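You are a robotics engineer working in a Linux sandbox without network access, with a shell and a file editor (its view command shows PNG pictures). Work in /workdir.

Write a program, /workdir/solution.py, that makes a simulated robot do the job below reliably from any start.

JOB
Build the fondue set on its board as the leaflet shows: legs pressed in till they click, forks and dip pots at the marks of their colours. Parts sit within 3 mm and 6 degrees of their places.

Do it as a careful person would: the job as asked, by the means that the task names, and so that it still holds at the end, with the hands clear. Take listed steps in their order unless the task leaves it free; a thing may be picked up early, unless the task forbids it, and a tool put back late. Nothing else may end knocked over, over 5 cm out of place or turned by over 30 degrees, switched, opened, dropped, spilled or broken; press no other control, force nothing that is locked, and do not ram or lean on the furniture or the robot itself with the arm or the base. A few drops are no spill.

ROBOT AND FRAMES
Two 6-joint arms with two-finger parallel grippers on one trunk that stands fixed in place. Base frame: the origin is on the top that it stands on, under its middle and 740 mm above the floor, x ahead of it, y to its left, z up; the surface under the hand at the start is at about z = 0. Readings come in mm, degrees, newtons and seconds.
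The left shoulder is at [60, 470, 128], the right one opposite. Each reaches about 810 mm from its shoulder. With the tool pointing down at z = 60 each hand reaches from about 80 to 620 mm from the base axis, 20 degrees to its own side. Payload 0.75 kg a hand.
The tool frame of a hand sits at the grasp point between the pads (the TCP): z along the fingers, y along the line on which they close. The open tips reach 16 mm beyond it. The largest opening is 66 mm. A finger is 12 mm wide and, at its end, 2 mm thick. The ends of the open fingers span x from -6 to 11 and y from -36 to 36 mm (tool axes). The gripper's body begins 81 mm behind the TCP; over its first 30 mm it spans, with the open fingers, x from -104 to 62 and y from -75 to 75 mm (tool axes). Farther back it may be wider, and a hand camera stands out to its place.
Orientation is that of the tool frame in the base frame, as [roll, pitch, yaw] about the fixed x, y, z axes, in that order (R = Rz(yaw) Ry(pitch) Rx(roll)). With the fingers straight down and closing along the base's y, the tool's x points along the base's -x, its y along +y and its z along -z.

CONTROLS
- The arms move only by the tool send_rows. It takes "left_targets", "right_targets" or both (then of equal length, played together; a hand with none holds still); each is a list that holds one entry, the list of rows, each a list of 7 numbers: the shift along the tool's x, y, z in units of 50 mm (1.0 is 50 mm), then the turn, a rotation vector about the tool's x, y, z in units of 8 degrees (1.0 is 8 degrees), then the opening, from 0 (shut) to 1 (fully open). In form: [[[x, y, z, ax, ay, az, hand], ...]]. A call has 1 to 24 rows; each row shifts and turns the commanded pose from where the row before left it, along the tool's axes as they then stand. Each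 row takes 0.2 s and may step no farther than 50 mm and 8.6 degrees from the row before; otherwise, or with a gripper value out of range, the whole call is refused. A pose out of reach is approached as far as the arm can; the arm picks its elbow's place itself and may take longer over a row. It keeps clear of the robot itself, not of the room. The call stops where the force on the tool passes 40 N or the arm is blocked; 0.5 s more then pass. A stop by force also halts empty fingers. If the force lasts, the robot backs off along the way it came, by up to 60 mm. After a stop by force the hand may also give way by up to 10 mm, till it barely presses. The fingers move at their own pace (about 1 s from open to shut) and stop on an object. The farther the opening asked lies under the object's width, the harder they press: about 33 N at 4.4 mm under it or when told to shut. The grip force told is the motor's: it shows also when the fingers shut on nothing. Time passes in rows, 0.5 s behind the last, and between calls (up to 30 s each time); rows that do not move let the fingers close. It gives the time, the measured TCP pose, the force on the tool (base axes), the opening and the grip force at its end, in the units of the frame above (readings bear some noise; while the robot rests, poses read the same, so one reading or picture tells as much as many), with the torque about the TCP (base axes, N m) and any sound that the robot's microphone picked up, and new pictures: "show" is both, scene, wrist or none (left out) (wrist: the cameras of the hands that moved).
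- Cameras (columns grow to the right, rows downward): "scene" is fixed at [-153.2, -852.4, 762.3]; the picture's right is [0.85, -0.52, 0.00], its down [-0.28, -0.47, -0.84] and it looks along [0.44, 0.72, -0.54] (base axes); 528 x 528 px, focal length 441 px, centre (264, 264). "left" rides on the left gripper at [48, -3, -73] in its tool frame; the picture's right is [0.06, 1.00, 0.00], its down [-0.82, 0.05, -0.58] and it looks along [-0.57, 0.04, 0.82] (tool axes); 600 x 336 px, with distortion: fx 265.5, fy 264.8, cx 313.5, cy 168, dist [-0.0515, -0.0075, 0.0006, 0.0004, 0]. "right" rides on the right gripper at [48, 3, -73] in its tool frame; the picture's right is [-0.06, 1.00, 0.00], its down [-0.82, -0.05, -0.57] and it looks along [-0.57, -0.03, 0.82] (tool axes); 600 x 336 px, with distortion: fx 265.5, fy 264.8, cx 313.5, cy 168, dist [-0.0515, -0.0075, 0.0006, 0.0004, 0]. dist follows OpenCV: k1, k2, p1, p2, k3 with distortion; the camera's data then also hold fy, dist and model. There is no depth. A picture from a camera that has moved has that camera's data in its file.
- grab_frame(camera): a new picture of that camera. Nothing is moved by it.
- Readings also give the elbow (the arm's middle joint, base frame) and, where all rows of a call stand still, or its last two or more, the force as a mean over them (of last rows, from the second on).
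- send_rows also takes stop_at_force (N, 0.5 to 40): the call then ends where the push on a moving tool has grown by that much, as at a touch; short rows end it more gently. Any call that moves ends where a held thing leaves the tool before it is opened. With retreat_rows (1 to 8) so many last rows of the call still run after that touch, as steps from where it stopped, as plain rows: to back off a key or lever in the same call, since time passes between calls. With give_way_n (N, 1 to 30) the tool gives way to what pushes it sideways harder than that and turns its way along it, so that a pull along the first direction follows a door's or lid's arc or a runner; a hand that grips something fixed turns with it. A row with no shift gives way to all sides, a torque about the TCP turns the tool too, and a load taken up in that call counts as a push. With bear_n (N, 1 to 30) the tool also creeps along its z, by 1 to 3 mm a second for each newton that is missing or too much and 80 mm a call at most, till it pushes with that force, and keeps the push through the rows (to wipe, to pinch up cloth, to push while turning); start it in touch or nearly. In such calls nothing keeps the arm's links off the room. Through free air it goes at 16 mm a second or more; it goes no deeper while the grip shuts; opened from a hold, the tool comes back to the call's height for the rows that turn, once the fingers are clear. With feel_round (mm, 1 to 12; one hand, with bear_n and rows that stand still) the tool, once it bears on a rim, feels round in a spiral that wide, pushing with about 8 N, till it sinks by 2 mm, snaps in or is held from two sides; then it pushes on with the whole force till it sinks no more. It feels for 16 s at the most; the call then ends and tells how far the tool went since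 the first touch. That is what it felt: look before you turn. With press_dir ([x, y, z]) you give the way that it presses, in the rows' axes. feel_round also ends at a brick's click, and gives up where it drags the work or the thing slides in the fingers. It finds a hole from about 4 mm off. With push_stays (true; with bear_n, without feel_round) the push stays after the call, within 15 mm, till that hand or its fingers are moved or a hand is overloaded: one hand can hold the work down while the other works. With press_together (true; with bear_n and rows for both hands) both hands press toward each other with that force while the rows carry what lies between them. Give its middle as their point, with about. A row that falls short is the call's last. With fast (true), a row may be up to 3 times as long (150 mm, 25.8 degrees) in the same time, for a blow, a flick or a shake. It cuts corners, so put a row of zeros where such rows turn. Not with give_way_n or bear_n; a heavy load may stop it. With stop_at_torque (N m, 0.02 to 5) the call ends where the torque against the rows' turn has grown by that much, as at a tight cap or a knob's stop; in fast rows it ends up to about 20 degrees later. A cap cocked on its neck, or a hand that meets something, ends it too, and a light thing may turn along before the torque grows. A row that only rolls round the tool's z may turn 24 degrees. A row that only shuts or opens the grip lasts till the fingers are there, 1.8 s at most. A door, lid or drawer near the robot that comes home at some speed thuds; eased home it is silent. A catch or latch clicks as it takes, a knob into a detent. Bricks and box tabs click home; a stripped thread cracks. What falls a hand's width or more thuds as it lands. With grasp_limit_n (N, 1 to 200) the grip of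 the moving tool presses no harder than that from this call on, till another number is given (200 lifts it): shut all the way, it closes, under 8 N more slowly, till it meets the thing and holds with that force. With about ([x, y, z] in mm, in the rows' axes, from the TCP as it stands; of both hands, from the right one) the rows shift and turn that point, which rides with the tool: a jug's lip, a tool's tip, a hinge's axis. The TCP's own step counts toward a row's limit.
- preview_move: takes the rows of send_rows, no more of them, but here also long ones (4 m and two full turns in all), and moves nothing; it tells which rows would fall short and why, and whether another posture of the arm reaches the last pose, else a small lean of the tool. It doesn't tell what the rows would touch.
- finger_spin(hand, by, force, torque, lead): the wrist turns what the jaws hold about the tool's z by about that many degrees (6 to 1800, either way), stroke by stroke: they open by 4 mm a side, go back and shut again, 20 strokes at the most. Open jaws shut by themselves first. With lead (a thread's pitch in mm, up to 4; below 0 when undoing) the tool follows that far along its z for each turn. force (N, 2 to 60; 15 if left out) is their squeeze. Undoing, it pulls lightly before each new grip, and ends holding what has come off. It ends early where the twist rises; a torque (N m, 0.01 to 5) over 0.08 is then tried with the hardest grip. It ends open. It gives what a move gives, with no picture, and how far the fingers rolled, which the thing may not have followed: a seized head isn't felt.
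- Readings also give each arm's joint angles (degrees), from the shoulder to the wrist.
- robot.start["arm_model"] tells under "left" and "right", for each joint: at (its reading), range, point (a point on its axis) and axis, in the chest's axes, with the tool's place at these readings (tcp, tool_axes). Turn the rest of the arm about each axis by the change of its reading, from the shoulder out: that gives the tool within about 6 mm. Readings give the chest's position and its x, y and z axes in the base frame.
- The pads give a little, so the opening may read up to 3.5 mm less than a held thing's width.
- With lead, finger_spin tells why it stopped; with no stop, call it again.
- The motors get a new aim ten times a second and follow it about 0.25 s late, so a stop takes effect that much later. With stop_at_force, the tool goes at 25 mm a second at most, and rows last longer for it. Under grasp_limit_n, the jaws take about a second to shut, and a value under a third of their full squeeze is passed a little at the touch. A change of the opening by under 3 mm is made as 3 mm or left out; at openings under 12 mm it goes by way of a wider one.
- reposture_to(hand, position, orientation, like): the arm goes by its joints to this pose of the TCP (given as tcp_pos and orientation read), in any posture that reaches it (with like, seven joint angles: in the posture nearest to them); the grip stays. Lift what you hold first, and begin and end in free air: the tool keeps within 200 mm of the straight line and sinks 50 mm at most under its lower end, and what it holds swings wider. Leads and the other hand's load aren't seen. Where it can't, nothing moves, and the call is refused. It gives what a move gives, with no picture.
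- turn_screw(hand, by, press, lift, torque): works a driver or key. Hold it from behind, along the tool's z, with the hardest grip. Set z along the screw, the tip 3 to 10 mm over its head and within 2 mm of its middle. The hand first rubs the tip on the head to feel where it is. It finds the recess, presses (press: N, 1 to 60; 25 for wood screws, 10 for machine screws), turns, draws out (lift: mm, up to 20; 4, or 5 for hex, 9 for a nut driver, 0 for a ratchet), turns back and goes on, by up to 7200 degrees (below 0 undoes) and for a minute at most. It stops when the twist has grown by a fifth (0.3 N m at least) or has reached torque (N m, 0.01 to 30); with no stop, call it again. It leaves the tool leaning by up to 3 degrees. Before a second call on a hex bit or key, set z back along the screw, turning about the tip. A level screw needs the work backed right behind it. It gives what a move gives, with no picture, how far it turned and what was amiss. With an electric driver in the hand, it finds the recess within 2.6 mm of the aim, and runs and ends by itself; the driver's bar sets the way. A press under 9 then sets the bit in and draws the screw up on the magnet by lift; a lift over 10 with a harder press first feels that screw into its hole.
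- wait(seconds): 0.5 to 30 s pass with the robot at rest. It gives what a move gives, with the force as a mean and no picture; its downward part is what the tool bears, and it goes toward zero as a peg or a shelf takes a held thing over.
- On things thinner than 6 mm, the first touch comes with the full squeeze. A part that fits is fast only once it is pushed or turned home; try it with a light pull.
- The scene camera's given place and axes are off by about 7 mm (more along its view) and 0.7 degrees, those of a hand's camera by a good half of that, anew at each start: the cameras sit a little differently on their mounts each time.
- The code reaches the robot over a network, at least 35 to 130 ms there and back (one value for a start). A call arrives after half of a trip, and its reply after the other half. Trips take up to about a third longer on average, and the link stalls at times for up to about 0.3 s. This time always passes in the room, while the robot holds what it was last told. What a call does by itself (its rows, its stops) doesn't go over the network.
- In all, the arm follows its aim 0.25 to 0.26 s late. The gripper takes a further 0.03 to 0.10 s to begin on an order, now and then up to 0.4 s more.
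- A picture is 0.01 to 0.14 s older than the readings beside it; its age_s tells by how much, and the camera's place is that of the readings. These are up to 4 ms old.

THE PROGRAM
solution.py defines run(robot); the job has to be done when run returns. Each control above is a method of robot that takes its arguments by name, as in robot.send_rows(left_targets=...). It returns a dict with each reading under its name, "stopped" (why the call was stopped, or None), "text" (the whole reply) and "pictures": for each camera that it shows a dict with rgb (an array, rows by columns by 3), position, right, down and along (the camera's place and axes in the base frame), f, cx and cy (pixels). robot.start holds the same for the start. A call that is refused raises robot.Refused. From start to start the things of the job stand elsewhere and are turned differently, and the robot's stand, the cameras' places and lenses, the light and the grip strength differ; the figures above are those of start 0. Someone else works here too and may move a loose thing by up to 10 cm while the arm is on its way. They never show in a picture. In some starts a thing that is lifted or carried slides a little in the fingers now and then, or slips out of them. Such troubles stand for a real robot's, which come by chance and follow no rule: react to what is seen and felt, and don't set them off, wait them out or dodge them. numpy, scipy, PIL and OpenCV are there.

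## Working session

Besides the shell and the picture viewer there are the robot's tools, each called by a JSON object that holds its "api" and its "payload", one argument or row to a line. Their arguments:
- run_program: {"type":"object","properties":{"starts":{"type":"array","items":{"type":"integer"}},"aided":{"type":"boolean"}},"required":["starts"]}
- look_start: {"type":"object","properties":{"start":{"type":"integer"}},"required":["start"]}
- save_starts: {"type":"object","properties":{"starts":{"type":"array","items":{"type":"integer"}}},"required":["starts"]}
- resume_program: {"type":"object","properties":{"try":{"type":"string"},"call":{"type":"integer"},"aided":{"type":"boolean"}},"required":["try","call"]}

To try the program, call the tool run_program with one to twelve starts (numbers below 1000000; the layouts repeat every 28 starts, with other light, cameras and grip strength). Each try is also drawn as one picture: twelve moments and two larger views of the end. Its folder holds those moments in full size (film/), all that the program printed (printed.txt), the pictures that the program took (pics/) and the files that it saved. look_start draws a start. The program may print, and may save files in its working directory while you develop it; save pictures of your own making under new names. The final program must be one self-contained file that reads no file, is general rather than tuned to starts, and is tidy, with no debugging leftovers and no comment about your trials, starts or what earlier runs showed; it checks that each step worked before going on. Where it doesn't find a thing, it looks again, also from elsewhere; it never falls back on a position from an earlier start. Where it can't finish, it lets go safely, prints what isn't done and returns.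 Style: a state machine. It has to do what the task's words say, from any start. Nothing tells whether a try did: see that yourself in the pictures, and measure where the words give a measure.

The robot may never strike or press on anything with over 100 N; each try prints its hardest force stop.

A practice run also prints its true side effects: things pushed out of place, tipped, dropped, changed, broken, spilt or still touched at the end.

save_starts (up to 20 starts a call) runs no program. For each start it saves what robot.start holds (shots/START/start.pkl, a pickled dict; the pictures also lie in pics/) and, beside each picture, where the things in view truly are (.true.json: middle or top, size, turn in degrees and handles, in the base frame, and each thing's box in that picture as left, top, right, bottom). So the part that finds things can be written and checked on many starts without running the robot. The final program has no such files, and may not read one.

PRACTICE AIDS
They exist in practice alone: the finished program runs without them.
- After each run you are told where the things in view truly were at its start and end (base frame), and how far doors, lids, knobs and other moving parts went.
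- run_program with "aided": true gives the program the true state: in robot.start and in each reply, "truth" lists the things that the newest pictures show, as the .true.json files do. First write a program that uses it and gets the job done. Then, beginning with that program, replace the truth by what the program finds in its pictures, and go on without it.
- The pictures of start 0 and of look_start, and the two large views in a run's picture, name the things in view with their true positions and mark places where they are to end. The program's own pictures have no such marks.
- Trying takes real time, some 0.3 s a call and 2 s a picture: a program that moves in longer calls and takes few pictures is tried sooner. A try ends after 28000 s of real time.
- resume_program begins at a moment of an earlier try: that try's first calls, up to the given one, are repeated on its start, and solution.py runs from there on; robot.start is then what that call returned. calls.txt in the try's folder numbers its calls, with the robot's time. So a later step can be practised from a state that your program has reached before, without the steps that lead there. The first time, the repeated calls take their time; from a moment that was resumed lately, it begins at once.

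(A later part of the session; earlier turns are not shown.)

```bash
cd /workdir; cat src/30_models.py
```

```text
# ---------------------------------------------------------------- solids

@dataclass(eq=False)
class Solid:
    """A box or, if `round`, a cylinder along its z, given by its middle and half sizes."""
    half: np.ndarray
    round: bool
    frame: np.ndarray

    def distance(self, points):
        """From points given as three rows of coordinates; zero inside."""
        x, y, z = abs(self.frame[:3, :3].T @ (np.reshape(points, (3, -1)) - self.frame[:3, 3:]))
        x, y = (np.sqrt(x * x + y * y), 0) if self.round else (x, y)
        return np.sqrt(sum(np.maximum(value - half, 0) ** 2 for value, half in zip((x, y, z), self.half)))

    def surface(self, step=12):
        counts = np.ceil(2 * self.half / step).astype(int) + 1
        if self.round:
            points = np.vstack([circles(z, self.half[0], count=3 * counts[0] + 3)
                                for z in np.linspace(-1, 1, counts[2]) * self.half[2]])
            return apply(self.frame, points)
        grid = np.array(list(product(*[np.linspace(-1, 1, count) for count in counts])))
        return apply(self.frame, grid[abs(grid).max(1) == 1] * self.half)

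    @property
    def extent(self):
        return abs(self.frame[:3, :3]) @ self.half

    @property
    def top(self):
        return self.frame[2, 3] + self.extent[2]


def box(x0, x1, y0, y1, z0, z1):
    low, high = np.array([x0, y0, z0], float), np.array([x1, y1, z1], float)
    return Solid((high - low) / 2, False, pose((high + low) / 2))


def post(radius, z0, z1, x=0.0, y=0.0):
    return Solid(np.array([radius, radius, (z1 - z0) / 2]), True, pose((x, y, (z0 + z1) / 2)))


def clearance(clouds, solids):
    """The least distance, up to 30 mm, from each cloud of points to the solids or the table."""
    clouds = np.ascontiguousarray(clouds.transpose(2, 0, 1))
    low, high = clouds.min(2).T, clouds.max(2).T
    least = np.minimum(low[:, 2], 30)
    for solid in solids:
        middle, extent = solid.frame[:3, 3], solid.extent
        near = np.maximum(middle - extent - high, low - middle - extent).max(1) < least
        if near.any():
            least[near] = np.minimum(least[near], solid.distance(clouds[:, near]).reshape(near.sum(), -1).min(1))
    return least


# ---------------------------------------------------------------- the gripper, in the tool's frame

FULL_GAP = 66.0
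PAD_X = 2.0
GRIPPER_BODY = np.vstack([box(-104, 62, -75, 75, -131, -81).surface(17), box(36, 62, -20, 20, -75, -63).surface(14),
                          post(36, -235, -141).surface(32)])


def finger_points(gap):
    """Points on the two fingers, from sections given as z, least x, greatest x and thickness."""
    sections = np.array([(18, -5, 9, 2.5), (-38, -15, 21, 21), (-45, -17, 26, 29), (-81, -24, 26, 42)])
    depths = np.r_[np.linspace(18, -38, 8), -45, -57, -69]
    least, most, thick = (np.interp(-depths, -sections[:, 0], sections[:, k]) for k in (1, 2, 3))
    return [np.array([(x, side * (gap / 2 + y), z) for z, a, b, c in zip(depths, least, most, thick)
                      for x in (a, (a + b) / 2, b) for y in (0, c)]) for side in (-1, 1)]


def finger_edges(gap):
    lines = [((-3.9, 1.2, 15), (-13.5, 1.2, -38), -EY), ((8.6, 0.9, 14), (18, 15.7, -25), EY + EZ),
             ((6.5, 0.3, 16.6), (-1.7, 1.1, 18.8), EZ - EY)]
    return [border((start + gap / 2 * EY) * (1, side, 1), (end + gap / 2 * EY) * (1, side, 1), out * (1, side, 1), "dark")
            for start, end, out in lines for side in (-1, 1)]


# ---------------------------------------------------------------- the fixtures

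BOARD_TOP, RECESS_FLOOR, BRIDGE_TOP = 22.0, 11.0, 130.0
FORK_MARKS = {"purple": (50, 135), "white": (0, 135), "blue": (-50, 135),
              "green": (50, 175), "yellow": (0, 175), "red": (-50, 175)}
DIP_MARKS = {"blue": (68, -155), "yellow": (0, -155), "green": (-68, -155)}
SOCKETS = polar(rad([0, 240, 120]), 66)[:, :2]

BOARD = [box(-105, 105, -186, 200, 0, BOARD_TOP), box(-90, 90, 115, 195, 118, BRIDGE_TOP),
         post(5, BOARD_TOP, 118, 78, 155), post(5, BOARD_TOP, 118, -78, 155)]
BOARD_EDGES = [
    rim(31, 22.2, "dark"), border((105, -180, 22), (105, 190, 22), EX), border((-105, -180, 22), (-105, 190, 22), -EX),
    *(edge for at in SOCKETS for edge in carried([rim(4.15, 22.5, "dark"), rim(8.9, 22.7)], upright(*at))),
    *(edge for colour, at in DIP_MARKS.items()
      for edge in carried([rim(31, 22.5, colour), rim(25.3, 22.5, colour, hollow=True)], upright(*at)))]
BRIDGE_EDGES = [
    *(border((x, 118, 130.3), (x, 192, 130.3), np.sign(x) * EX) for x in (-90, 90)),
    *(border((-85, y, 130.3), (85, y, 130.3), np.sign(y - 155) * EY) for y in (115, 195)),
    *(edge for colour, at in FORK_MARKS.items()
      for edge in carried([rim(14.9, 130.9, colour), rim(4.75, 130.9, "dark")], upright(*at)))]
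BRIDGE_SIGNS = [Sign(circles(131, 10, count=6) + (*FORK_MARKS[colour], 0), colour)
                for colour in ("purple", "green", "blue", "red", "yellow", "white")]
DIP_MARK_SIGNS = [Sign(circles(22.5, 28, count=14) + (*at, 0), colour) for colour, at in DIP_MARKS.items()]

RACK = [box(-100, 100, -62, 65, 0, 20), box(-90, 90, -20, 60, 116, 128),
        box(-90, -76, -16, 56, 20, 116), box(76, 90, -16, 56, 20, 116)]
RACK_FORKS = {"purple": (0, 40), "green": (50, 0), "red": (0, 0), "blue": (-50, 40), "yellow": (50, 40),
              "white": (-50, 0)}
RACK_LEGS = [(60, -44), (0, -44), (-60, -44)]
RACK_SIGNS = [Sign(np.linspace((*at, 135), (*at, 182), 5), colour) for colour, at in RACK_FORKS.items()]

RING_STAND = [box(-81, 81, 22, 34, 0, 18), box(-81, 81, -34, -22, 0, 18), box(-11, 11, -22, 22, 0, 12)]

LEAFLET = [box(0, 190, -215, 215, 0, 5), *carried([box(0, 40, -215, 215, 0, 320)], pose(axes=turn(rad(14) * EY)))]
LEAFLET_SIGNS = [Sign(np.linspace((2, -200, 6), (2, 200, 6), 12), "cream"),
                 Sign(np.linspace((-12, -200, 0), (-12, 200, 0), 12), "cream", False),
                 Sign(np.array([(x, y, 0) for x in (0, 10) for y in (-225, 225)]), "cream", False)]

# In the robot's base frame: the arms' feet, the scene camera's stand and the limits of the working space.
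ROBOT = [*(post(radius, 0, top, 60, y) for y in (-470, 470) for radius, top in ((108, 15), (76, 85), (60, 160))),
         post(60, 0, 120, -22), post(35, 0, 500, -22), box(-200, -30, -400, 400, 0, 600),
         box(-200, 900, 800, 900, 0, 900), box(850, 900, -900, 900, 0, 900)]


# ---------------------------------------------------------------- the parts

@dataclass(eq=False)
class Kind:
    """What a part looks like and how it is handled. Its frame stands upright under its middle."""
    edges: list
    solids: list
    signs: list
    pinch: tuple        # radius and height of the point between the pads
    depth: float        # how far that point lies beyond the TCP
    width: float        # what the fingers close on
    opening: float      # the gap with which they come and go
    leans: tuple        # degrees, the best first
    sink: float         # how deep it enters its seat
    turns: int = 24     # its symmetry
    marks: list = field(default_factory=list)   # signs that tell which way it is turned
    shows_from: float = 8   # the height at which its edges begin
    hangs: float = 0    # how deep it hangs in a hole of the bridge, if it can't stand by itself


HANDLE = pose((0, 0, 32.5), turn(rad(82) * EY))

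BURNER = Kind([rim(20.2, 35, "dark"), rim(29.7, 34.8)], [post(30, 0, 35)],
              [Sign(circles(35, 25), "cream"), Sign(circles(33, 6, 13, count=6), "black"),
               Sign(circles(35, 38), "cream", False), Sign(circles(35, 40), "black", False)],
              (0, 24), 8, 60, 66, (5, 15, 25, -5), 11)
SNUFFER = Kind([rim(26.7, 9.3, "brass", 1), rim(26.6, 7.6, "brass", -1), rim(7.1, 23.6, "dark", 1),
                flanks(7, 14, 7.2, 22, "dark")], [post(27, 0, 10), post(8, 10, 24)],
               [Sign(circles(9, 20), "brass"), Sign(circles(22, 2, count=3), "black"),
                Sign(circles(9, 34), "brass", False)],
               (0, 19), 9.5, 14.4, 34, (5, 15, 25, -5), 8)
LEG = Kind([flanks(6.3, 21, 6.3, 72, "dark"), rim(7.6, 11, "dark", -1), rim(7.8, 81, "dark", 1)],
           [post(8, 11, 81), post(3.5, 0, 87)], [Sign(np.linspace(18 * EZ, 76 * EZ, 8), "black")],
           (0, 62), 6, 12.6, 32, (10, 20, 0, 30, 36), 11, shows_from=11, hangs=11)
RING = Kind([rim(76.8, 6, "dark", 1), rim(76.8, 0.3, "dark", -1), rim(45.4, 6, "dark", -1, True),
             rim(45.2, 1, "dark", 1, True),
             *(edge for at in SOCKETS for edge in carried([rim(3.4, 6)], upright(*at)))], [post(77, 0, 6)],
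            [Sign(circles(6, 54, 70), "black"), Sign(circles(6, 87, count=14), "black", False),
             Sign(circles(6, 12, 30, count=6), "black", False)],
            (61, 3), 10, 31.5, 44, (0, 10, 20), 6, 3)
POT = Kind([rim(59.9, 62.2, "red", hollow=True), rim(64.6, 62.8, "red", 1), flanks(62, 20, 64.3, 57, "red"),
            rim(62.4, 16, "red", -1), *carried([flanks(8.1, 80, 9.6, 116, "red")], HANDLE)],
           [post(65, 0, 63), *carried([post(11, 62, 124)], HANDLE)],
           [Sign(circles(62, 62.3, count=16), "red"), Sign(circles(62, 25, 50), "cream"),
            Sign(circles(62, 90), "red", False)],
           (61.5, 45), 2, 5, 28, (0, 10, 20), 8, 1,
           [Sign(apply(HANDLE, np.linspace(85 * EZ, 118 * EZ, 6)), "red")])
LID = Kind([rim(65.2, 11.2, "red", 1), rim(64.5, 7.2, "red", -1), rim(11.7, 39.5, "red", 1)],
           [post(65, 0, 14), post(35, 14, 22), post(13, 22, 40)],
           [Sign(circles(14, 30, 56), "red"), Sign(circles(10, 76, count=14), "red", False)],
           (0, 35), 8, 24, 46, (5, 15, 25, 35), 8)


def dip_kind(colour):
    return Kind([rim(22.4, 37.6, colour, hollow=True), rim(25.9, 38.2, colour, 1), flanks(22.9, 8, 25.5, 33, colour),
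                 rim(23, 1.8, colour, -1)], [post(26, 0, 38)],
                [Sign(circles(37, 24.3, count=14), colour), Sign(circles(37, 7, 16, count=6), "cream"),
                 Sign(circles(37, 45), colour, False)],
                (0, 28), 5, 51, 66, (5, 15, 25, -5), 11)


def fork_kind(colour):
    return Kind([flanks(6.95, 106, 6.9, 135, colour), flanks(6.9, 135, 6.25, 155, colour), rim(5, 159.7, colour, 1),
                 rim(6.2, 102, colour, -1)], [post(7, 102, 160), post(2, 0, 102)],
                [Sign(np.linspace(108 * EZ, 156 * EZ, 8), colour)],
                (0, 128), 6, 13.8, 28, (5, 13, -3, 20), 102, shows_from=102, hangs=102)


@dataclass(eq=False)
class Part:
    name: str
    kind: Kind
    seat: np.ndarray
    stored: np.ndarray = None   # its place in the rack
    frame: np.ndarray = None
    placed: bool = False

    @property
    def solids(self):
        return [] if self.frame is None else carried(self.kind.solids, self.frame)


def parts_in_order():
    return [Part("burner", BURNER, upright(0, 0, RECESS_FLOOR)),
            Part("snuffer", SNUFFER, upright(0, 0, RECESS_FLOOR + 27.5)),
            *(Part(f"leg {k + 1}", LEG, upright(*SOCKETS[k], BOARD_TOP - 11), upright(*RACK_LEGS[k], 9))
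              for k in range(3)),
            Part("trivet ring", RING, upright(0, 0, 92)),
            Part("pot", POT, upright(0, 0, 90)),
            Part("lid", LID, upright(0, 0, 145)),
            *(Part(f"{colour} dip pot", dip_kind(colour), upright(*at, RECESS_FLOOR))
              for colour, at in DIP_MARKS.items()),
            *(Part(f"{colour} fork", fork_kind(colour), upright(*at, BRIDGE_TOP - 102),
                   upright(*RACK_FORKS[colour], 26))
              for colour, at in FORK_MARKS.items())]
```

```bash
cd /workdir; cat src/50_plan.py src/60_scene.py src/70_job.py
```

```text
# ---------------------------------------------------------------- planning

HEADINGS = rad(np.arange(0, 360, 15))
STANDOFF, HOVER = 55.0, 14.0
WANTED_ROOM = np.array([6.0, 14.0, 30.0, 12.0])     # round the tips, the fingers, the body and links, the load


def room_around(arm, angles, gap, solids, load=None):
    """For each set of joint angles, the room that the tips, the fingers, the body and the load have."""
    tools = np.array([arm.tool_at(q) for q in angles])
    fingers = np.vstack(finger_points(gap))
    groups = [fingers[fingers[:, 2] > 5], fingers[fingers[:, 2] <= 5], GRIPPER_BODY] + [load] * (load is not None)
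    groups = [points @ tools[:, :3, :3].transpose(0, 2, 1) + tools[:, None, :3, 3] for points in groups]
    elbows = apply(arm.base, [turn(q[0] * EZ) @ turn(q[1] * EY) @ UPPER_ARM for q in angles])
    wrists = tools[:, :3, 3] - HAND * tools[:, :3, 2]
    links = [np.linspace(elbows, wrists, 12, axis=1), np.linspace(elbows, (elbows + arm.base[:3, 3]) / 2, 6, axis=1)]
    groups[2] = np.concatenate([groups[2], *(link - 32 * EZ for link in links)], 1)
    return np.column_stack([clearance(points, solids) for points in groups])


def reaches(q):
    return within_limits(q) and q[2] > rad(26)


def pose_costs(arm, tools, gap, solids):
    """How awkward and how tight each tool pose is; infinite where it can't be taken."""
    angles = np.array([arm.joints_for(tool) for tool in tools])
    costs, good = np.full(len(tools), np.inf), np.array([reaches(q) for q in angles])
    if good.any():
        room = room_around(arm, angles[good], gap, solids) / WANTED_ROOM[:3]
        q = deg(angles[good])
        awkward = (np.maximum(45 - q[:, 2], 0) / 25) ** 2 + (q[:, 3] / 70) ** 2 + (q[:, 5] / 170) ** 4
        costs[good] = np.where(room.min(1) > 0.2, awkward + 6 * (np.maximum(1 - room, 0) ** 2).sum(1), np.inf)
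    return costs


def grasp_pose(kind, angle, hand, lean):
    """The tool's pose in a part's frame: at an angle round the part, facing either way along its rim."""
    axes = tool_axes(angle + hand * np.pi / 2, rad(lean))
    return pose(polar(angle, kind.pinch[0]) + kind.pinch[1] * EZ - axes @ (PAD_X, 0, kind.depth), axes)


def grasp_styles(kind):
    return list(product((1, -1) if kind.pinch[0] else (1,), kind.leans))


def backed_off(tool, distance=STANDOFF):
    return tool @ pose(-distance * EZ)


def handling_costs(arm, kind, grips, frames, solids):
    """The cost of coming to, holding and raising a part, for pairs of its frames and tool poses in them."""
    tools = [frame @ grip for frame, grip in zip(frames, grips)]
    costs = pose_costs(arm, tools, kind.opening, solids)
    for change in (backed_off, lambda tool: shifted(tool, (kind.sink + HOVER) * EZ)):
        good = np.flatnonzero(np.isfinite(costs))
        if len(good):
            costs[good] += 0.4 * pose_costs(arm, [change(tools[k]) for k in good], kind.opening, solids)
    return costs


def grasp_costs(arm, kind, frame, solids):
    """Costs by style and angle for a part at this frame. A handle keeps the fingers away."""
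    grips = [grasp_pose(kind, angle, *style) for style in grasp_styles(kind) for angle in HEADINGS]
    return handling_costs(arm, kind, grips, [frame] * len(grips), solids).reshape(-1, len(HEADINGS))


def style_costs(kind):
    costs = np.array([[0.4 * kind.leans.index(lean)] * len(HEADINGS) for _, lean in grasp_styles(kind)])
    if kind is POT:
        costs[:, abs(wrap(HEADINGS)) < rad(35)] = np.inf
    return costs


def best_transfer(kind, picks, places, turns):
    """The least cost, style, angle and turn (in steps of HEADINGS) to take a part and set it down."""
    table = np.array([style_costs(kind) + picks + np.roll(places, -steps, 1) for steps in turns])
    which, style, angle = np.unravel_index(table.argmin(), table.shape)
    return table.min(), style, angle, turns[which]


@dataclass
class Transfer:
    arm: Arm
    grasp: np.ndarray       # the tool's pose in the part's frame
    goal: np.ndarray
    final: bool


def resting_places(part, solids):
    """Where one arm can leave a part for the other: in the bridge's holes if it can't stand by itself."""
    if part.kind.hangs:
        return [upright(*at, BRIDGE_TOP - part.kind.hangs) for at in FORK_MARKS.values()
                if all(solid.distance((*at, BRIDGE_TOP + 20)) > 10 for solid in solids)]
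    spots = [(x, y, 0) for x in range(-240, 200, 40) for y in range(-440, 441, 40)]
    spots += [(x, y, BOARD_TOP) for x in (-34, 34) for y in (-125, -155) if part.kind in (POT, LID)]
    spots += [(x, 155, BRIDGE_TOP) for x in (-50, 0, 50) if part.kind in (BURNER, SNUFFER)]
    return [upright(*spot) for spot in spots if stands_free(part.kind.solids[:1], upright(*spot), solids)]


def stands_free(shape, frame, solids):
    points = apply(frame, np.vstack([solid.surface() for solid in shape]))
    others = [solid for solid in solids if solid.top > frame[2, 3] + 1]
    return all(solid.distance(np.vstack([points, frame[:3, 3]]).T).min() > 16 for solid in others)


def plan_transfer(arms, part, solids):
    """The next move of a part: to its seat, or else to a place from which the other arm gets it there."""
    kind, count = part.kind, len(HEADINGS)
    seat_turns = range(0, count, count // kind.turns)
    picks = {arm: grasp_costs(arm, kind, part.frame, solids) for arm in arms}
    seats = {arm: grasp_costs(arm, kind, part.seat, solids) for arm in arms}
    options = [(best_transfer(kind, picks[arm], seats[arm], seat_turns), arm, part.seat, True) for arm in arms]
    if min(option[0][0] for option in options) > 10:
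        for giver, taker in (arms, arms[::-1]):
            if np.isinf(picks[giver].min() + seats[taker].min()):
                continue
            rests = sorted(resting_places(part, solids),
                           key=lambda rest: max(norm(rest[:2, 3] - arm.base[:2, 3]) for arm in arms))
            for rest in rests[:10]:
                given, taken = (grasp_costs(arm, kind, rest, solids) for arm in (giver, taker))
                for steps in range(count if kind.turns < count else 1):
                    first = best_transfer(kind, picks[giver], given, [steps] if kind.turns < count else range(count))
                    second = best_transfer(kind, np.roll(taken, -steps, 1), seats[taker], seat_turns)
                    if np.isfinite(first[0] + second[0]) and (
                            kind is not POT or stands_free(kind.solids, rest @ upright(0, 0, 0, HEADINGS[steps]), solids)):
                        options.append(((first[0] + second[0] + 6, *first[1:]), giver, rest, False))
    (cost, style, angle, steps), arm, goal, final = min(options, key=lambda option: option[0][0])
    trace("plan", arm, part=part.name, cost=cost, style=grasp_styles(kind)[style], angle=15 * angle, steps=steps, goal=goal[:3, 3], final=final)  #D
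    if np.isinf(cost):
        return None
    grasp = grasp_pose(kind, HEADINGS[angle], *grasp_styles(kind)[style])
    return Transfer(arm, grasp, goal @ upright(0, 0, 0, HEADINGS[steps]), final)


def plan_path(arm, goal, gap, solids, load=None):
    """Corners of a path in joint angles with room on all sides; less is asked near its ends."""
    ends = np.array([arm.q, goal])
    end_room = room_around(arm, ends, gap, solids, load)
    end_places = np.array([arm.tool_at(q)[:3, 3] for q in ends])

    def raised(q, rise, pull, lean):
        tool = arm.tool_at(q)
        outward = polar(q[0] + yaw_of(arm.base))
        moved = nudged(tool, np.r_[rise * EZ - pull * outward, rad(lean) * np.cross(outward, EZ)])
        angles = arm.joints_for(moved)
        angles[5] = q[5] + wrap(angles[5] - q[5])
        return np.clip(angles, JOINT_LOW + rad([0, 0, 5, 0, 0, 0]), JOINT_HIGH)

    def shortfall(corners):
        dense = np.vstack([np.linspace(a, b, int(np.abs((b - a) * (500, 500, 400, 250, 250, 120)).max() / 14) + 2)
                           for a, b in zip([ends[0], *corners], corners)])
        away = norm(np.array([arm.tool_at(q)[:3, 3] for q in dense])[:, None] - end_places, axis=-1)
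        wanted = np.minimum((np.minimum(end_room, 14) - 2 + 0.15 * away[:, :, None]).min(1), 24)
        room = room_around(arm, dense, gap, solids, load)
        return (wanted - room).max(), (room - np.minimum(end_room.min(0) - 2, 3)).min()

    random = np.random.default_rng(0)
    lifts = [(), *([(rise, pull, 0)] * 2 for rise, pull in ((30, 0), (70, 0), (120, 0), (120, 70), (180, 40), (180, 120))),
             *random.uniform((0, -30, -8), (240, 200, 25), (60, 2, 3))]
    best = None
    for lift in lifts:
        corners = [raised(q, *how) for q, how in zip(ends, lift)]
        if len(lift):
            corners = [raised(ends[0], min(lift[0][0], 25), 0, 0), *corners, raised(goal, min(lift[1][0], 25), 0, 0)]
        short, spare = shortfall([*corners, goal])
        if spare > 0 and (best is None or short < best[0]):
            best = (short, [*corners, goal])
            if short <= 0:
                break
    trace("path", arm, short=best and best[0], lift=lift)  #D


def viewpoints(arm, target, distance, solids, leans=(0, 15, 30)):
    """Joint angles from which the camera has the target between its fingers' tips, the best first."""
    sight = arm.mount[:3, 3] + distance * np.array([-np.sin(rad(21)), 0, np.cos(rad(21))])
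    styles = list(product(HEADINGS, leans))
    tools = [pose(target - axes @ sight, axes) for axes in (tool_axes(heading, rad(lean)) for heading, lean in styles)]
    costs = pose_costs(arm, tools, FULL_GAP + 30, solids) + [abs(lean) / 30 for _, lean in styles]
    return [arm.joints_for(tools[k]) for k in np.argsort(costs) if costs[k] < 5]


def most_varied(candidates, count):
    """The first candidate, and those that differ most from all chosen before."""
    chosen = candidates[:1]
    while len(chosen) < min(count, len(candidates)):
        chosen.append(max(candidates, key=lambda q: min(norm((q - other) * (2, 1, 1, 2, 2, 1)) for other in chosen)))
    return chosen


def overlook(arm, bearing, radius, heading=0, height=300, lean=0):
    """Joint angles high above the table. Bearing and heading count in degrees towards the other arm."""
    inward = -1 if arm.side == "left" else 1
    place = polar(rad(inward * bearing), radius) + (height - arm.shoulder[2, 3]) * EZ
    return backward(pose(place, tool_axes(rad(inward * (bearing + heading)), rad(lean)))) - arm.offsets


# ---------------------------------------------------------------- what stands where

STANDING = spread(6, 6, 0.7, 0.7, 0.7, 5)
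TABLE_PLACES = places_around((0, 0), (372, 900), 6)


class Scene:
    """The fixtures and the parts, as far as they have been seen."""

    def __init__(self):
        self.parts = parts_in_order()
        self.fixtures, self.surroundings = list(BOARD), []
        self.leaflet = self.rack = None

    def solids(self, without=None):
        return self.fixtures + [solid for part in self.parts if part is not without for solid in part.solids]

    def obstacles(self, without=None):
        return self.solids(without) + self.surroundings

    def mask(self, view, frame, kind, without):
        """Hides what may stand between the camera and a part at this frame."""
        middle, eye = apply(frame, kind.pinch[1] * EZ), view.eye[:3, 3]
        rays = np.linspace(middle, eye, 30)[1:].T
        reach = kind.solids[0].half[0] + 25
        before = [solid for solid in self.solids(without) if solid.distance(rays).min() < reach
                  and solid.top > apply(frame, kind.shows_from * EZ)[2] + 2
                  and solid.distance(eye) < norm(middle - eye)]
        return view.cover([solid.surface(20) for solid in before], 2)

    def fit(self, part, views, guess, prior=STANDING, pivot=None, windows=(12, 9, 6, 4, 2.5, 2)):
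        sights = [(view, self.mask(view, guess, part.kind, part), part.kind.edges) for view in views]
        fit = fit_outline(sights, guess, prior, pivot, windows)
        trace("fit", None, part=part.name, views=views, masks=[s[1] for s in sights], guess=guess, fit=fit)  #D
        return fit

    def sights(self, views):
        return [(view, view.cover([BOARD[1].surface(40)], 0)) for view in views]

    def search(self, part, views, places, z=0.0):
        """The frame of the part if the views show it upright at one of the places."""
        kind, sights = part.kind, self.sights(views)
        for solid in self.obstacles(part):
            if solid.top > z + 1 and solid.frame[2, 3] - solid.extent[2] < z + 30:
                places = places[solid.distance(np.c_[places[:, :2], 0 * places[:, 2] + solid.frame[2, 3]].T) > 10]
        found = []
        for score, frame in best_places(kind.signs, sights, places, z, count=3):
            near = sorted((view for view, mask in sights if shows(view, mask, frame[:3, 3] + 20 * EZ)),
                          key=lambda view: norm(view.eye[:3, 3] - frame[:3, 3]))[:3]
            if score > 0.5 and near:
                fit = self.turned_fit(part, near, self.fit(part, near, frame).frame)
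                trace("cand", None, part=part.name, score=score, fit=fit)  #D
                if fit.matched > 25 and fit.share > 0.45:
                    found.append((score * fit.share, fit.frame))
        return max(found, key=lambda entry: entry[0])[1] if found else None

    def turned_fit(self, part, views, frame):
        """Fits a part whose middle is known, after finding which way it is turned."""
        if part.kind is POT:
            places = places_around(frame[:2, 3], 0, 1, rad(np.arange(0, 360, 3)))
            frame = best_places(POT.marks, [(view, view.hidden) for view in views], places, frame[2, 3])[0][1]
        elif part.kind is RING:
            frames = [upright(*frame[:3, 3], yaw) for yaw in rad(np.arange(-60, 60, 2))]
            frame = max(frames, key=lambda frame: sum(hole_contrast(view, frame) for view in views))
        else:
            frame = upright(*frame[:3, 3])
        return self.fit(part, views, frame, windows=(5, 4, 2.5, 2))

    def find_fixtures(self, views):
        """Adds the leaflet and the rack with its legs and forks, once the views show them."""
        sights = self.sights(views)
        if self.leaflet is None:
            places = places_around((250, 50), (130, 250), 10, rad(np.arange(-36, 37, 3)))
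            score, frame = best_places(LEAFLET_SIGNS, sights, places)[0]
            trace("leaflet", None, score=score, frame=frame)  #D
            if score > 0.7:
                self.leaflet = frame
                self.fixtures += carried(LEAFLET, frame)
        if self.rack is None:
            places = places_around((0, 560), (240, 320), 8, rad(np.arange(-72, 73, 6)))
            score, frame = best_places(RACK_SIGNS, sights, places)[0]
            stock = [part for part in self.parts if part.kind.hangs]
            edges = [edge for part in stock if part.kind is not LEG for edge in carried(part.kind.edges, part.stored)]
            near = [(view, mask, edges) for view, mask in sights if shows(view, mask, frame[:3, 3] + 150 * EZ)]
            if score > 0.55 and near:
                fit = fit_outline(near, frame, spread(6, 6, 1, 0.3, 0.3, 4))
                trace("rack", None, score=score, fit=fit)  #D
                if fit.share > 0.35:
                    self.rack = fit.frame
                    self.fixtures += carried(RACK, self.rack)
                    for part in stock:
                        part.frame = self.rack @ part.stored

    def find_all(self, views):
        """Looks for whatever is still missing. Tells whether all has been found."""
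        self.find_fixtures(views)
        for part in sorted(self.parts, key=lambda part: part.kind is BURNER):
            if part.frame is None and not part.kind.hangs:
                part.frame = self.search(part, views, TABLE_PLACES, 18.0 * (part.kind is RING))
                if part.kind is RING and part.frame is not None:
                    self.fixtures += carried(RING_STAND, upright(*part.frame[:2, 3], 0, yaw_of(part.frame)))
        return self.leaflet is not None and all(part.frame is not None for part in self.parts)


def shows(view, mask, point):
    return view.depth(point) > 40 and sample(mask, view.project(point[None, None]), 1)[0, 0] == 0


def hole_contrast(view, frame):
    """How much the ring's three holes, as expected at this frame, differ from the band round them."""
    holes = np.c_[SOCKETS, np.full(3, 6.0)][:, None]
    inner, outer = (view.project(apply(frame, holes + circles(0, radius, count=8))) for radius in (1.8, 6.5))
    contrast = norm(sample(view.rgb, inner) - np.median(sample(view.rgb, outer), 1)[:, None], axis=-1).mean(1)
    return np.minimum(contrast, 30) @ (sample(view.hidden, outer, 1).max(1) == 0)


# ---------------------------------------------------------------- the job

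class State(Enum):
    CALIBRATE = auto()
    SURVEY = auto()
    FINISH = auto()


class Job:
    def __init__(self, robot):
        self.robot = robot
        self.arms = [Arm(robot, "left"), Arm(robot, "right")]
        self.scene = Scene()
        self.views = []

    def run(self, state=State.CALIBRATE):
        while state is not None:
            trace("state", None, state=state, job=self)  #D
            state = getattr(self, state.name.lower())()

    def travel(self, arm, goal, without=None, load=None):
        corners = plan_path(arm, goal, max(arm.gap, arm.opening), self.scene.obstacles(without), load)
        if corners is None:
            raise Halted("no free way")
        arm.sweep(corners)

    def calibrate(self):
        for arm in sorted(self.arms, key=lambda arm: -abs(arm.q[0])):
            arm.retake_aim()
            arm.sweep([overlook(arm, 0, 230)])
        for arm in self.arms:
            calibration = Calibration(arm)
            for bearing, radius, heading in ((25, 260, 55), (50, 330, 25), (15, 300, 85), (0, 260, 80), (60, 380, 10)):
                arm.sweep([overlook(arm, bearing, radius, heading)])
                if calibration.add() and len(calibration.sightings) > 1:
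                    break
            if not calibration.sightings:
                print(f"The {arm.side} arm's camera didn't find the board.")
                return State.FINISH
            around = carried(ROBOT, arm.base @ inverse(arm.shoulder)) + BOARD + [box(-400, 400, -900, 900, 0, 180), box(130, 400, -900, 900, 0, 300)]
            target = np.array([0, 90, 70] if arm.side == "left" else [0, -90, 20])
            candidates = [q for distance in (280, 340, 400) for q in viewpoints(arm, target, distance, around, (0, 12, -12, 25))]
            for q in sorted(most_varied(candidates, 6), key=lambda q: q[5]):
                arm.sweep(plan_path(arm, q, FULL_GAP, around) or [arm.q])
                calibration.add()
            self.views += calibration.finish()
            arm.sweep(plan_path(arm, overlook(arm, 20, 230), FULL_GAP, around) or [arm.q])
        left, right = (arm.base @ inverse(arm.shoulder) for arm in self.arms)
        across = self.arms[0].base[:3, 3] - self.arms[1].base[:3, 3]
        middle = (self.arms[0].base[:3, 3] + self.arms[1].base[:3, 3]) / 2
        self.scene.surroundings = carried(ROBOT, upright(*middle[:2], 0, np.arctan2(-across[0], across[1])) @ upright(-60, 0))
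        return State.SURVEY

    def survey(self):
        rounds = [[(75, 250, 0), (40, 300, 0), (5, 300, 0), (-30, 260, 0)],
                  [(-25, 380, 10), (5, 400, 0), (35, 400, -30), (65, 380, 25)],
                  [(80, 180, 10), (30, 180, 0), (-30, 180, -30), (-10, 400, 70)]]
        for stations in rounds:
            for arm in self.arms:
                for station in stations:
                    arm.sweep([overlook(arm, *station)])
                    self.views.append(arm.look())
                arm.sweep([overlook(arm, 0, 230)])
            if self.scene.find_all(self.views):
                break
        return State.FINISH

    def finish(self):
        return None


def run(robot):
    Job(robot).run()
```

```bash
cd /workdir; cat dev/build.py dev/trace.py dev/x1.py dev/lib.py dev/mont.py; cat tmp/plan_all.py; ls runs; ls runs/007_start0 runs/007_start0/*; cat runs/007_start0/calls.txt
```

```text
"""build.py final | dev [extra.py] [resume RUNDIR CALL [STATE]]"""
import sys,glob,re,pickle,base64
src=''.join(open(f).read() for f in sorted(glob.glob('/workdir/src/*.py')));a=sys.argv[1:]
if a[0]=='final': src=''.join(l for l in src.splitlines(True) if not l.rstrip().endswith('#D'))
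else:
    src+=open('/workdir/dev/trace.py').read()
    for x in a[1:]:
        if x.endswith('.py'): src+='\n'+open(x).read()
    if 'resume' in a:
        i=a.index('resume');L=pickle.load(open(a[i+1]+'/log.pkl','rb'));c=int(a[i+2])
        es=[e for e in L if e['name']=='state' and e['call']==c and (len(a)<=i+3 or e['state']==a[i+3])];e=es[0]
        pic={s:dict(position=[0,0,0],right=[1,0,0],down=[0,1,0],along=[0,0,1]) for s in ('left','right')}
        src+=f"\nRESUME=({e['state']!r},{base64.b64encode(e['snap']).decode()!r},{c},{pic})\n";print('resume at',e['state'],e['part'],c)
compile(src,'solution.py','exec');open('/workdir/solution.py','w').write(src);print(len(src.splitlines()),'lines')


# ---- dev only
import pickle as _pk, time as _tm, base64 as _b64, copy as _cp
_LOG = []; _CALLS = [0]; _T = [0.0]; _VIEWS = {}; _TXT = open('trace.txt', 'w')
np.set_printoptions(precision=2, suppress=True, linewidth=250)
def _vid(v):
    if id(v) not in _VIEWS: _VIEWS[id(v)] = (len(_VIEWS), v)
    return _VIEWS[id(v)][0]
def _s(x):
    if isinstance(x, Fit): return f'[{x.frame[:3,3]} r{deg(turn_vector(x.frame[:3,:3]))} m{x.matched} s{x.share:.2f}]'
    if isinstance(x, np.ndarray) and x.shape == (4, 4): return f'[{x[:3,3]} r{deg(turn_vector(x[:3,:3]))}]'
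    if isinstance(x, float): return f'{x:.2f}'
    return str(x)
def _snap(job):
    d = {k: v for k, v in vars(job).items() if k not in ('robot', 'arms', 'scene', 'views', 'part', 'transfer', 'view')}
    d['arms'] = [{k: v for k, v in vars(a).items() if k not in ('robot', 'reply')} for a in job.arms]
    d['parts'] = [{k: v for k, v in vars(p).items() if k not in ('kind', 'seat', 'stored')} for p in job.scene.parts]
    d['scene'] = {k: ([vars(s) for s in v[4 * (k == 'fixtures'):]] if k in ('fixtures', 'surroundings') else v) for k, v in vars(job.scene).items() if k != 'parts'}
    if getattr(job, 'part', None): d['part'] = job.scene.parts.index(job.part)
    if getattr(job, 'transfer', None): d['transfer'] = dict(vars(job.transfer), arm=job.arms.index(job.transfer.arm))
    return _pk.dumps(d)
def _restore(job, blob):
    d = _pk.loads(blob)
    for a, e in zip(job.arms, d.pop('arms')): vars(a).update(e)
    for p, e in zip(job.scene.parts, d.pop('parts')): vars(p).update(e)
    sc = d.pop('scene'); sc['fixtures'] = list(BOARD) + [Solid(**s) for s in sc['fixtures']]; sc['surroundings'] = [Solid(**s) for s in sc['surroundings']]; vars(job.scene).update(sc)
    if 'part' in d: d['part'] = job.scene.parts[d['part']]
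    if 'transfer' in d: d['transfer'] = Transfer(**dict(d['transfer'], arm=job.arms[d['transfer']['arm']]))
    vars(job).update(d)
def trace(name, arm, **k):
    e = dict(name=name, call=_CALLS[0], t=_T[0], side=arm and arm.side); txt = None
    if arm is not None: e.update(q=arm.q.copy(), aim=arm.aim.copy(), tool=arm.tool, gap=arm.gap, way=arm.way.copy(), drift=arm.drift.copy(), mount=arm.mount)
    if name == 'state':
        job = k.pop('job'); e['snap'] = _snap(job); k['state'] = k['state'].name; txt = f"===== {k['state']} {getattr(getattr(job, 'part', None), 'name', '')} cpu {_tm.process_time():.0f}"; e['part'] = getattr(getattr(job, 'part', None), 'name', '')
    if name == 'send':
        r = arm.reply; extra = [l for l in r['text'].split('\n') if not l.startswith(('left', 'right', 'chest', 't:'))]; e['force'] = arm.reading('force'); e['text'] = extra
        txt = f"send {k} {r['stopped']} {extra} tcp {arm.tool[:3,3]} F {e['force']} gap {arm.gap}" if extra or r['stopped'] or k['options'] or norm(e['force']) > 25 else ''
    if name == 'follow': txt = f"  follow {arm.tool[:3,3]} dq {deg(k['at']-arm.q)} way {''.join('-+'[w] if m else '.' for w, m in zip(arm.way, k['moved']))} F {arm.reading('force')}"
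    if name == 'look':
        v = k['view']; e['pic'] = {a: b for a, b in arm.reply['pictures'][arm.side].items()}; e['gains'] = v.gains; e['truth'] = arm.reply.get('truth')
        e['pic']['rgb'] = cv2.imencode('.png', e['pic']['rgb'])[1]
    if name == 'calib': txt = f"calib {k['x'][:3]} {deg(k['x'][3:11])} {k['x'][11:14]} {deg(k['x'][14:])} rms {np.sqrt(np.mean(k['res'][17:]**2)):.2f}"
    if name == 'correct': txt = f"correct v{_vid(k['view'])} m{k['fit'].matched} s{k['fit'].share:.2f} {twist_between(k['tool'], inverse(k['fit'].frame) @ k['tool']) * np.r_[1,1,1,57.3,57.3,57.3]} drift {deg(arm.drift)}"
    if name == 'settled': txt = f"settled {k['miss'][:3]} {deg(k['miss'][3:])} tries {k['tries']}"
    if 'view' in k: e['eye'] = k['view'].eye; k['view'] = _vid(k['view'])
    if 'views' in k: e['eyes'] = [v.eye for v in k['views']]; k['views'] = [_vid(v) for v in k['views']]
    if 'masks' in k: e['masks'] = [np.packbits(m) for m in k.pop('masks')]
    if txt is None: txt = name + ' ' + ' '.join(f'{a}={_s(b)}' for a, b in k.items())
    if txt: _TXT.write(f"{_CALLS[0]} {_T[0]:.0f} {(e['side'] or ' ')[0]} {txt}\n"); _TXT.flush()
    e.update({a: (vars(b) if isinstance(b, Fit) else b) for a, b in k.items()}); _LOG.append(_cp.deepcopy(e))
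class _Robot:
    def __init__(s, r): s.r = r; s.start = r.start; s.Refused = r.Refused
    def __getattr__(s, n):
        def f(**k):
            _CALLS[0] += 1; r = getattr(s.r, n)(**k); _T[0] = r.get('t', _T[0]); return r
        return f
_run = run
def run(robot):
    try:
        r = _Robot(robot)
        if 'RESUME' in globals():
            job = Job.__new__(Job); st = dict(robot.start); r.start = dict(st, pictures=RESUME[3]); Job.__init__(job, r); _restore(job, _b64.b64decode(RESUME[1])); _CALLS[0] = RESUME[2]
            if 'experiment' in globals(): experiment(job)
            else: job.run(State[RESUME[0]])
        elif 'experiment' in globals(): experiment(Job(r))
        else: _run(r)
    except Exception:
        import traceback; _TXT.write(traceback.format_exc()); print(traceback.format_exc()[-900:])
    finally:
        _pk.dump(_LOG, open('log.pkl', 'wb')); _TXT.flush()
def experiment(job):
    job.run()
    L, R = job.arms
    # photograph the right gripper with the left camera
    for g in (66, 20):
        R.sweep([overlook(R, 65, 400, 25 if g > 30 else -65, 230, 0)]); R.grip(g); trace('pose', R)
        c = R.tool @ np.array([0, 0, -90, 1.])
        axes = tool_axes(rad(-75), rad(55)); sight = L.mount[:3, 3] + 300 * np.array([-np.sin(rad(21)), 0, np.cos(rad(21))])
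        q = L.joints_for(pose(c[:3] - axes @ sight, axes)); print(deg(q))
        if within_limits(q): L.sweep([q]); L.look()
import glob,pickle,sys,os
for f in sorted(glob.glob('/workdir/src/*.py')):
    if os.environ.get('UPTO') and os.path.basename(f)[:2]>os.environ['UPTO']: continue
    exec(compile(open(f).read(),f,'exec'),globals())
np.set_printoptions(precision=2,suppress=True,linewidth=200)
PIC=dict(f=265.5,fy=264.8,cx=313.5,cy=168.,dist=np.array([-0.0515,-0.0075,0.0006,0.0004,0]))
def v6():
    V=pickle.load(open('/workdir/tmp/v6.pkl','rb'));out={};g=np.ones(3)
    for i,e in V.items():
        v=View(dict(PIC,rgb=e['rgb']),pose(e['t']-[0,0,1.5],e['R'].T),g);g=v.gains;v.mount=pose(e['mp'],e['mR'].T);v.gap=e['gap'];v.fit=e['fit'];out[i]=v
    return out
def mont(ims,cols,f='/workdir/tmp/a.png'):
    H=max(i.shape[0] for i in ims);W=max(i.shape[1] for i in ims)
    ims=[np.pad(i,((0,H-i.shape[0]),(0,W-i.shape[1]),(0,0))) for i in ims]
    while len(ims)%cols: ims.append(np.zeros_like(ims[0]))
    cv2.imwrite(f,np.vstack([np.hstack(ims[j:j+cols]) for j in range(0,len(ims),cols)]))
def draw(v,items,sc=2,box=None,label='',mask=None):
    """items: [(edges,frame)]; box: half size in px around the first item"""
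    im=np.clip(v.rgb,0,255).astype(np.uint8)[...,::-1].copy()
    if mask is not None: im[mask>0]=im[mask>0]*.6+np.array([60,0,60])
    im=cv2.resize(im,None,fx=sc,fy=sc,interpolation=cv2.INTER_CUBIC);c=None
    for edges,fr in items:
        P=[e.trace(apply(inverse(fr),v.eye[:3,3]))[0] for e in edges] if not isinstance(edges,np.ndarray) else [edges]
        U=(v.project(apply(fr,np.vstack(P)))+.5)*sc-.5
        if c is None: c=(U.min(0)+U.max(0))/2
        for u in U: cv2.circle(im,tuple(int(round(x)) for x in u),1,(0,255,0),-1)
    if box: im=cv2.getRectSubPix(im,(int(2*box*sc),int(2*box*sc)),(float(np.clip(c[0],0,599*sc)),float(np.clip(c[1],0,335*sc))))
    im=im[::-1,::-1].copy();cv2.putText(im,str(label),(4,14),0,.45,(0,255,255),1);return im
def hide(v):
    T=v.eye@inverse(v.mount);v.hidden=v.cover([apply(T,h) for h in finger_points(v.gap)])
def trace(*a,**k): pass
import sys,cv2,numpy as np
# usage: mont.py out cols scale rot files...
out,cols,sc,rot=sys.argv[1],int(sys.argv[2]),float(sys.argv[3]),int(sys.argv[4])
ims=[]
for f in sys.argv[5:]:
    im=cv2.imread(f)
    if rot and im.shape[0]!=im.shape[1]: im=im[::-1,::-1]
    im=cv2.resize(im,None,fx=sc,fy=sc,interpolation=cv2.INTER_CUBIC if sc>=1 else cv2.INTER_AREA).copy()
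    cv2.putText(im,f.split('/')[-1][:-4],(4,14),0,.45,(0,255,255),1)
    ims.append(im)
H=max(i.shape[0] for i in ims);W=max(i.shape[1] for i in ims)
ims=[np.pad(i,((0,H-i.shape[0]),(0,W-i.shape[1]),(0,0))) for i in ims]
while len(ims)%cols: ims.append(np.zeros_like(ims[0]))
cv2.imwrite(out,np.vstack([np.hstack(ims[j:j+cols]) for j in range(0,len(ims),cols)]))
import sys;sys.path.insert(0,'dev')
import lib
from lib import *
import json,time,types
Bd=pickle.load(open('tmp/boards.pkl','rb'))
def world(s):
    st=pickle.load(open(f'shots/{s}/start.pkl','rb'));T={}
    for c in ('scene','left','right'):
        for t in json.load(open(f'shots/{s}/pics/000_{c}.true.json'))['things']: T[t['name']]=t
    W=inverse(upright(*Bd[s][0]));arms=[Arm(types.SimpleNamespace(start=st),x) for x in ('left','right')]
    for a in arms: a.base=W@a.shoulder;a.q=overlook(a,0,250)
    P=parts_in_order();fix=BOARD+carried(ROBOT,W)+carried(LEAFLET,upright(190,80))
    fk=[(n,t) for n,t in T.items() if 'fork' in n];n,t=fk[0];yaw=rad(t['yaw']+90)
    rack=W@upright(*t['centre'][:2],0,yaw)@upright(*-np.array(RACK_FORKS[n.split()[0]]));fix+=carried(RACK,rack)
    for p in P:
        c=p.name.split()[0]
        if c=='leg': p.frame=rack@upright(*RACK_LEGS[int(p.name[-1])-1],9)
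        elif 'fork' in p.name: p.frame=rack@upright(*RACK_FORKS[c],26)
        else:
            m=[t for n,t in T.items() if n.endswith(p.name) and (p.name!='pot' or n=='fondue pot') or p.name=='snuffer' and 'snuff' in n]
            if not m: continue
            t=m[0];p.frame=W@upright(*t['centre'][:2],t['foot_top_z'][0],rad(t['yaw']+90))
            if p.name=='pot': p.frame=p.frame@upright(-29,0)
            if 'ring' in p.name: fix+=carried(RING_STAND,shifted(p.frame,-18*EZ))
    return arms,P,fix
if __name__=='__main__':
  log=[];lib.trace=lambda n,a,**k:log.append((n,a.side,k))
  for s in map(int,sys.argv[1:]):
    arms,P,fix=world(s);o=[];t0=time.time()
    for p in P:
        if p.frame is None: o.append(p.name[:6]+'?');continue
        txt=''
        for leg in range(3):
            so=fix+[x for q in P if q is not p for x in q.solids];t=plan_transfer(arms,p,so);k=[l for l in log if l[0]=='plan'][-1][2]
            if t is None: txt+='XXX';break
            txt+=f"{t.arm.side[0].upper()}{k['style'][1]}:{k['cost']:.0f}"+('' if t.final else f"@{k['goal'].astype(int).tolist()}".replace(' ',''))
            a=t.arm;load=apply(inverse(t.grasp),np.vstack([x.surface() for x in p.kind.solids]));up=(p.kind.sink+HOVER)*EZ
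            for goal,g,so2,ld,nxt in ((backed_off(p.frame@t.grasp),p.kind.opening,so+p.solids,None,shifted(p.frame@t.grasp,up)),(shifted(t.goal@t.grasp,up),p.kind.width,so,load,backed_off(t.goal@t.grasp))):
                c=plan_path(a,a.joints_for(goal),g,so2,ld);sh=log[-1][2]['short']
                if c is None: txt+='(NOPATH)'
                elif sh>0: txt+=f'(s{sh:.0f})'
                a.q=a.joints_for(nxt)
            p.frame=t.goal
            if t.final: break
        p.frame=p.seat;o.append(p.name[:2]+p.name[-1]+' '+txt)
    print(s,Bd[s][0].round(),round(time.time()-t0),'s',' | '.join(o),flush=True)
002_start1
004_start9
005_start10
005_start23
005_start3
006_start0
007_start0
007_start21
007_start26
runs/007_start0/calls.txt
runs/007_start0/film.png
runs/007_start0/log.pkl
runs/007_start0/printed.txt
runs/007_start0/solution.py
runs/007_start0/trace.txt

runs/007_start0:
calls.txt
film
film.png
log.pkl
pics
printed.txt
solution.py
trace.txt

runs/007_start0/film:
00_0s.png
01_0s.png
02_0s.png
03_5s.png
04_5s.png
05_5s.png
06_5s.png
07_5s.png
08_5s.png
09_5s.png
10_5s.png
11_5s.png

runs/007_start0/pics:
000_left.json
000_left.png
000_right.json
000_right.png
000_scene.json
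000_scene.png
006_left.json
006_left.png
1 0.8 s reposture_to
2 2.6 s send_rows
3 3.5 s reposture_to
4 5.3 s send_rows
5 5.4 s grab_frame
```

```bash
cd /workdir; cat runs/007_start0/trace.txt; cat dev/base.py; grep -n "grab_frame" -r dev/*.py | head
```

```text
0 0   ===== CALIBRATE  cpu 1
1 1 l retake 
2 3 l   follow [ -9.3 471.1 299.9] dq [-0.23 -0.28  0.2  -0.06 -0.16 -0.2 ] way +-++-+ F [ 8.9 -1.1  7.9]
3 4 r retake 
4 5 r   follow [  -9.3 -469.4  300.1] dq [-0.24 -0.39  0.33  0.05 -0.34  0.07] way .-++-- F [ 9.7 -0.5  6.9]
Traceback (most recent call last):
  File "solution.py", line 1324, in run
    elif 'experiment' in globals(): experiment(Job(r))
                                    ~~~~~~~~~~^^^^^^^^
  File "solution.py", line 1332, in experiment
    job.run()
    ~~~~~~~^^
  File "solution.py", line 1204, in run
    state = getattr(self, state.name.lower())()
  File "solution.py", line 1217, in calibrate
    calibration = Calibration(arm)
  File "solution.py", line 801, in __init__
    view = arm.look()
  File "solution.py", line 754, in look
    self.read(self.robot.grab_frame(camera=self.side))
    ~~~~~~~~~^^^^^^^^^^^^^^^^^^^^^^^^^^^^^^^^^^^^^^^^^
  File "solution.py", line 636, in read
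    q = rad(np.delete(self.reading("joint angles"), 2)) * ((-1, 1, 1, -1, 1, -1) if self.side == "left" else 1)
                      ~~~~~~~~~~~~^^^^^^^^^^^^^^^^
  File "solution.py", line 643, in reading
    return np.array(self.reply[f"{self.side}_{name}"], float)
                    ~~~~~~~~~~^^^^^^^^^^^^^^^^^^^^^^^
KeyError: 'left_joint angles'
import cv2, pickle
class Arm:
    def __init__(s,robot,side):
        s.robot=robot;s.side=side;s.r=robot.start;s.grip=1.0
        s.cp,s.cR=s.pose()
        s.log=[]
    def pose(s):
        return np.array(s.r[s.side+'_tcp_pos'],float),rpy(s.r[s.side+'_orientation'])
    def rows(s,p0,R0,p,R,grip,step=40,n=None):
        rv=Rot.from_matrix(R0.T@R).as_rotvec()
        if n is None: n=int(max(1,np.ceil(np.linalg.norm(p-p0)/step),np.ceil(np.degrees(np.linalg.norm(rv))/8)))
        out=[];Rc=R0
        for i in range(n):
            out.append([*(Rc.T@(p-p0)/n/50),*(np.degrees(rv)/n/8),grip]);Rc=Rc@Rot.from_rotvec(rv/n).as_matrix()
        return [[float(x) for x in r] for r in out]
    def send(s,rows,**k):
        s.r=s.robot.send_rows(**{s.side+'_targets':[rows]},**k)
        s.log.append(dict(rows=rows,k=k,r=s.r,cp=s.cp,cR=s.cR,side=s.side));return s.r
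    def path_ok(s,p,R):
        rv=Rot.from_matrix(s.cR.T@R).as_rotvec();q0=None
        for t in np.linspace(0.05,1,20):
            a=(s.cp+(p-s.cp)*t,s.cR@Rot.from_rotvec(rv*t).as_matrix())
            if not ok(s.side,*a): return False
            q=ik(s.side,*a)
            if q0 is not None and abs(q-q0).max()>.6: return False
            q0=q
        return True
    def go(s,p,R,grip=None,step=40,n=None,still=1,**k):
        if grip is not None: s.grip=grip
        p=np.array(p,float)
        rows=s.rows(s.cp,s.cR,p,R,s.grip,step,n)+[[0,0,0,0,0,0,s.grip]]*still
        s.cp,s.cR=p,R
        while len(rows)>24:
            s.send(rows[:24]);s.log.pop();rows=rows[24:]
        r=s.send(rows,**k)
        q,Q=s.pose()
        if r['stopped'] or 'reach' in r['text']: print(s.side,'t',r['t'],'want',p.round(1),'err',(q-p).round(1),'rot',np.degrees(Rot.from_matrix(Q@R.T).as_rotvec()).round(2),'F',r[s.side+'_force'],r['stopped'],[l for l in r['text'].split('\n') if not l.startswith(('left_','right_','chest','t:','left joints','right joints'))])
        return r
```

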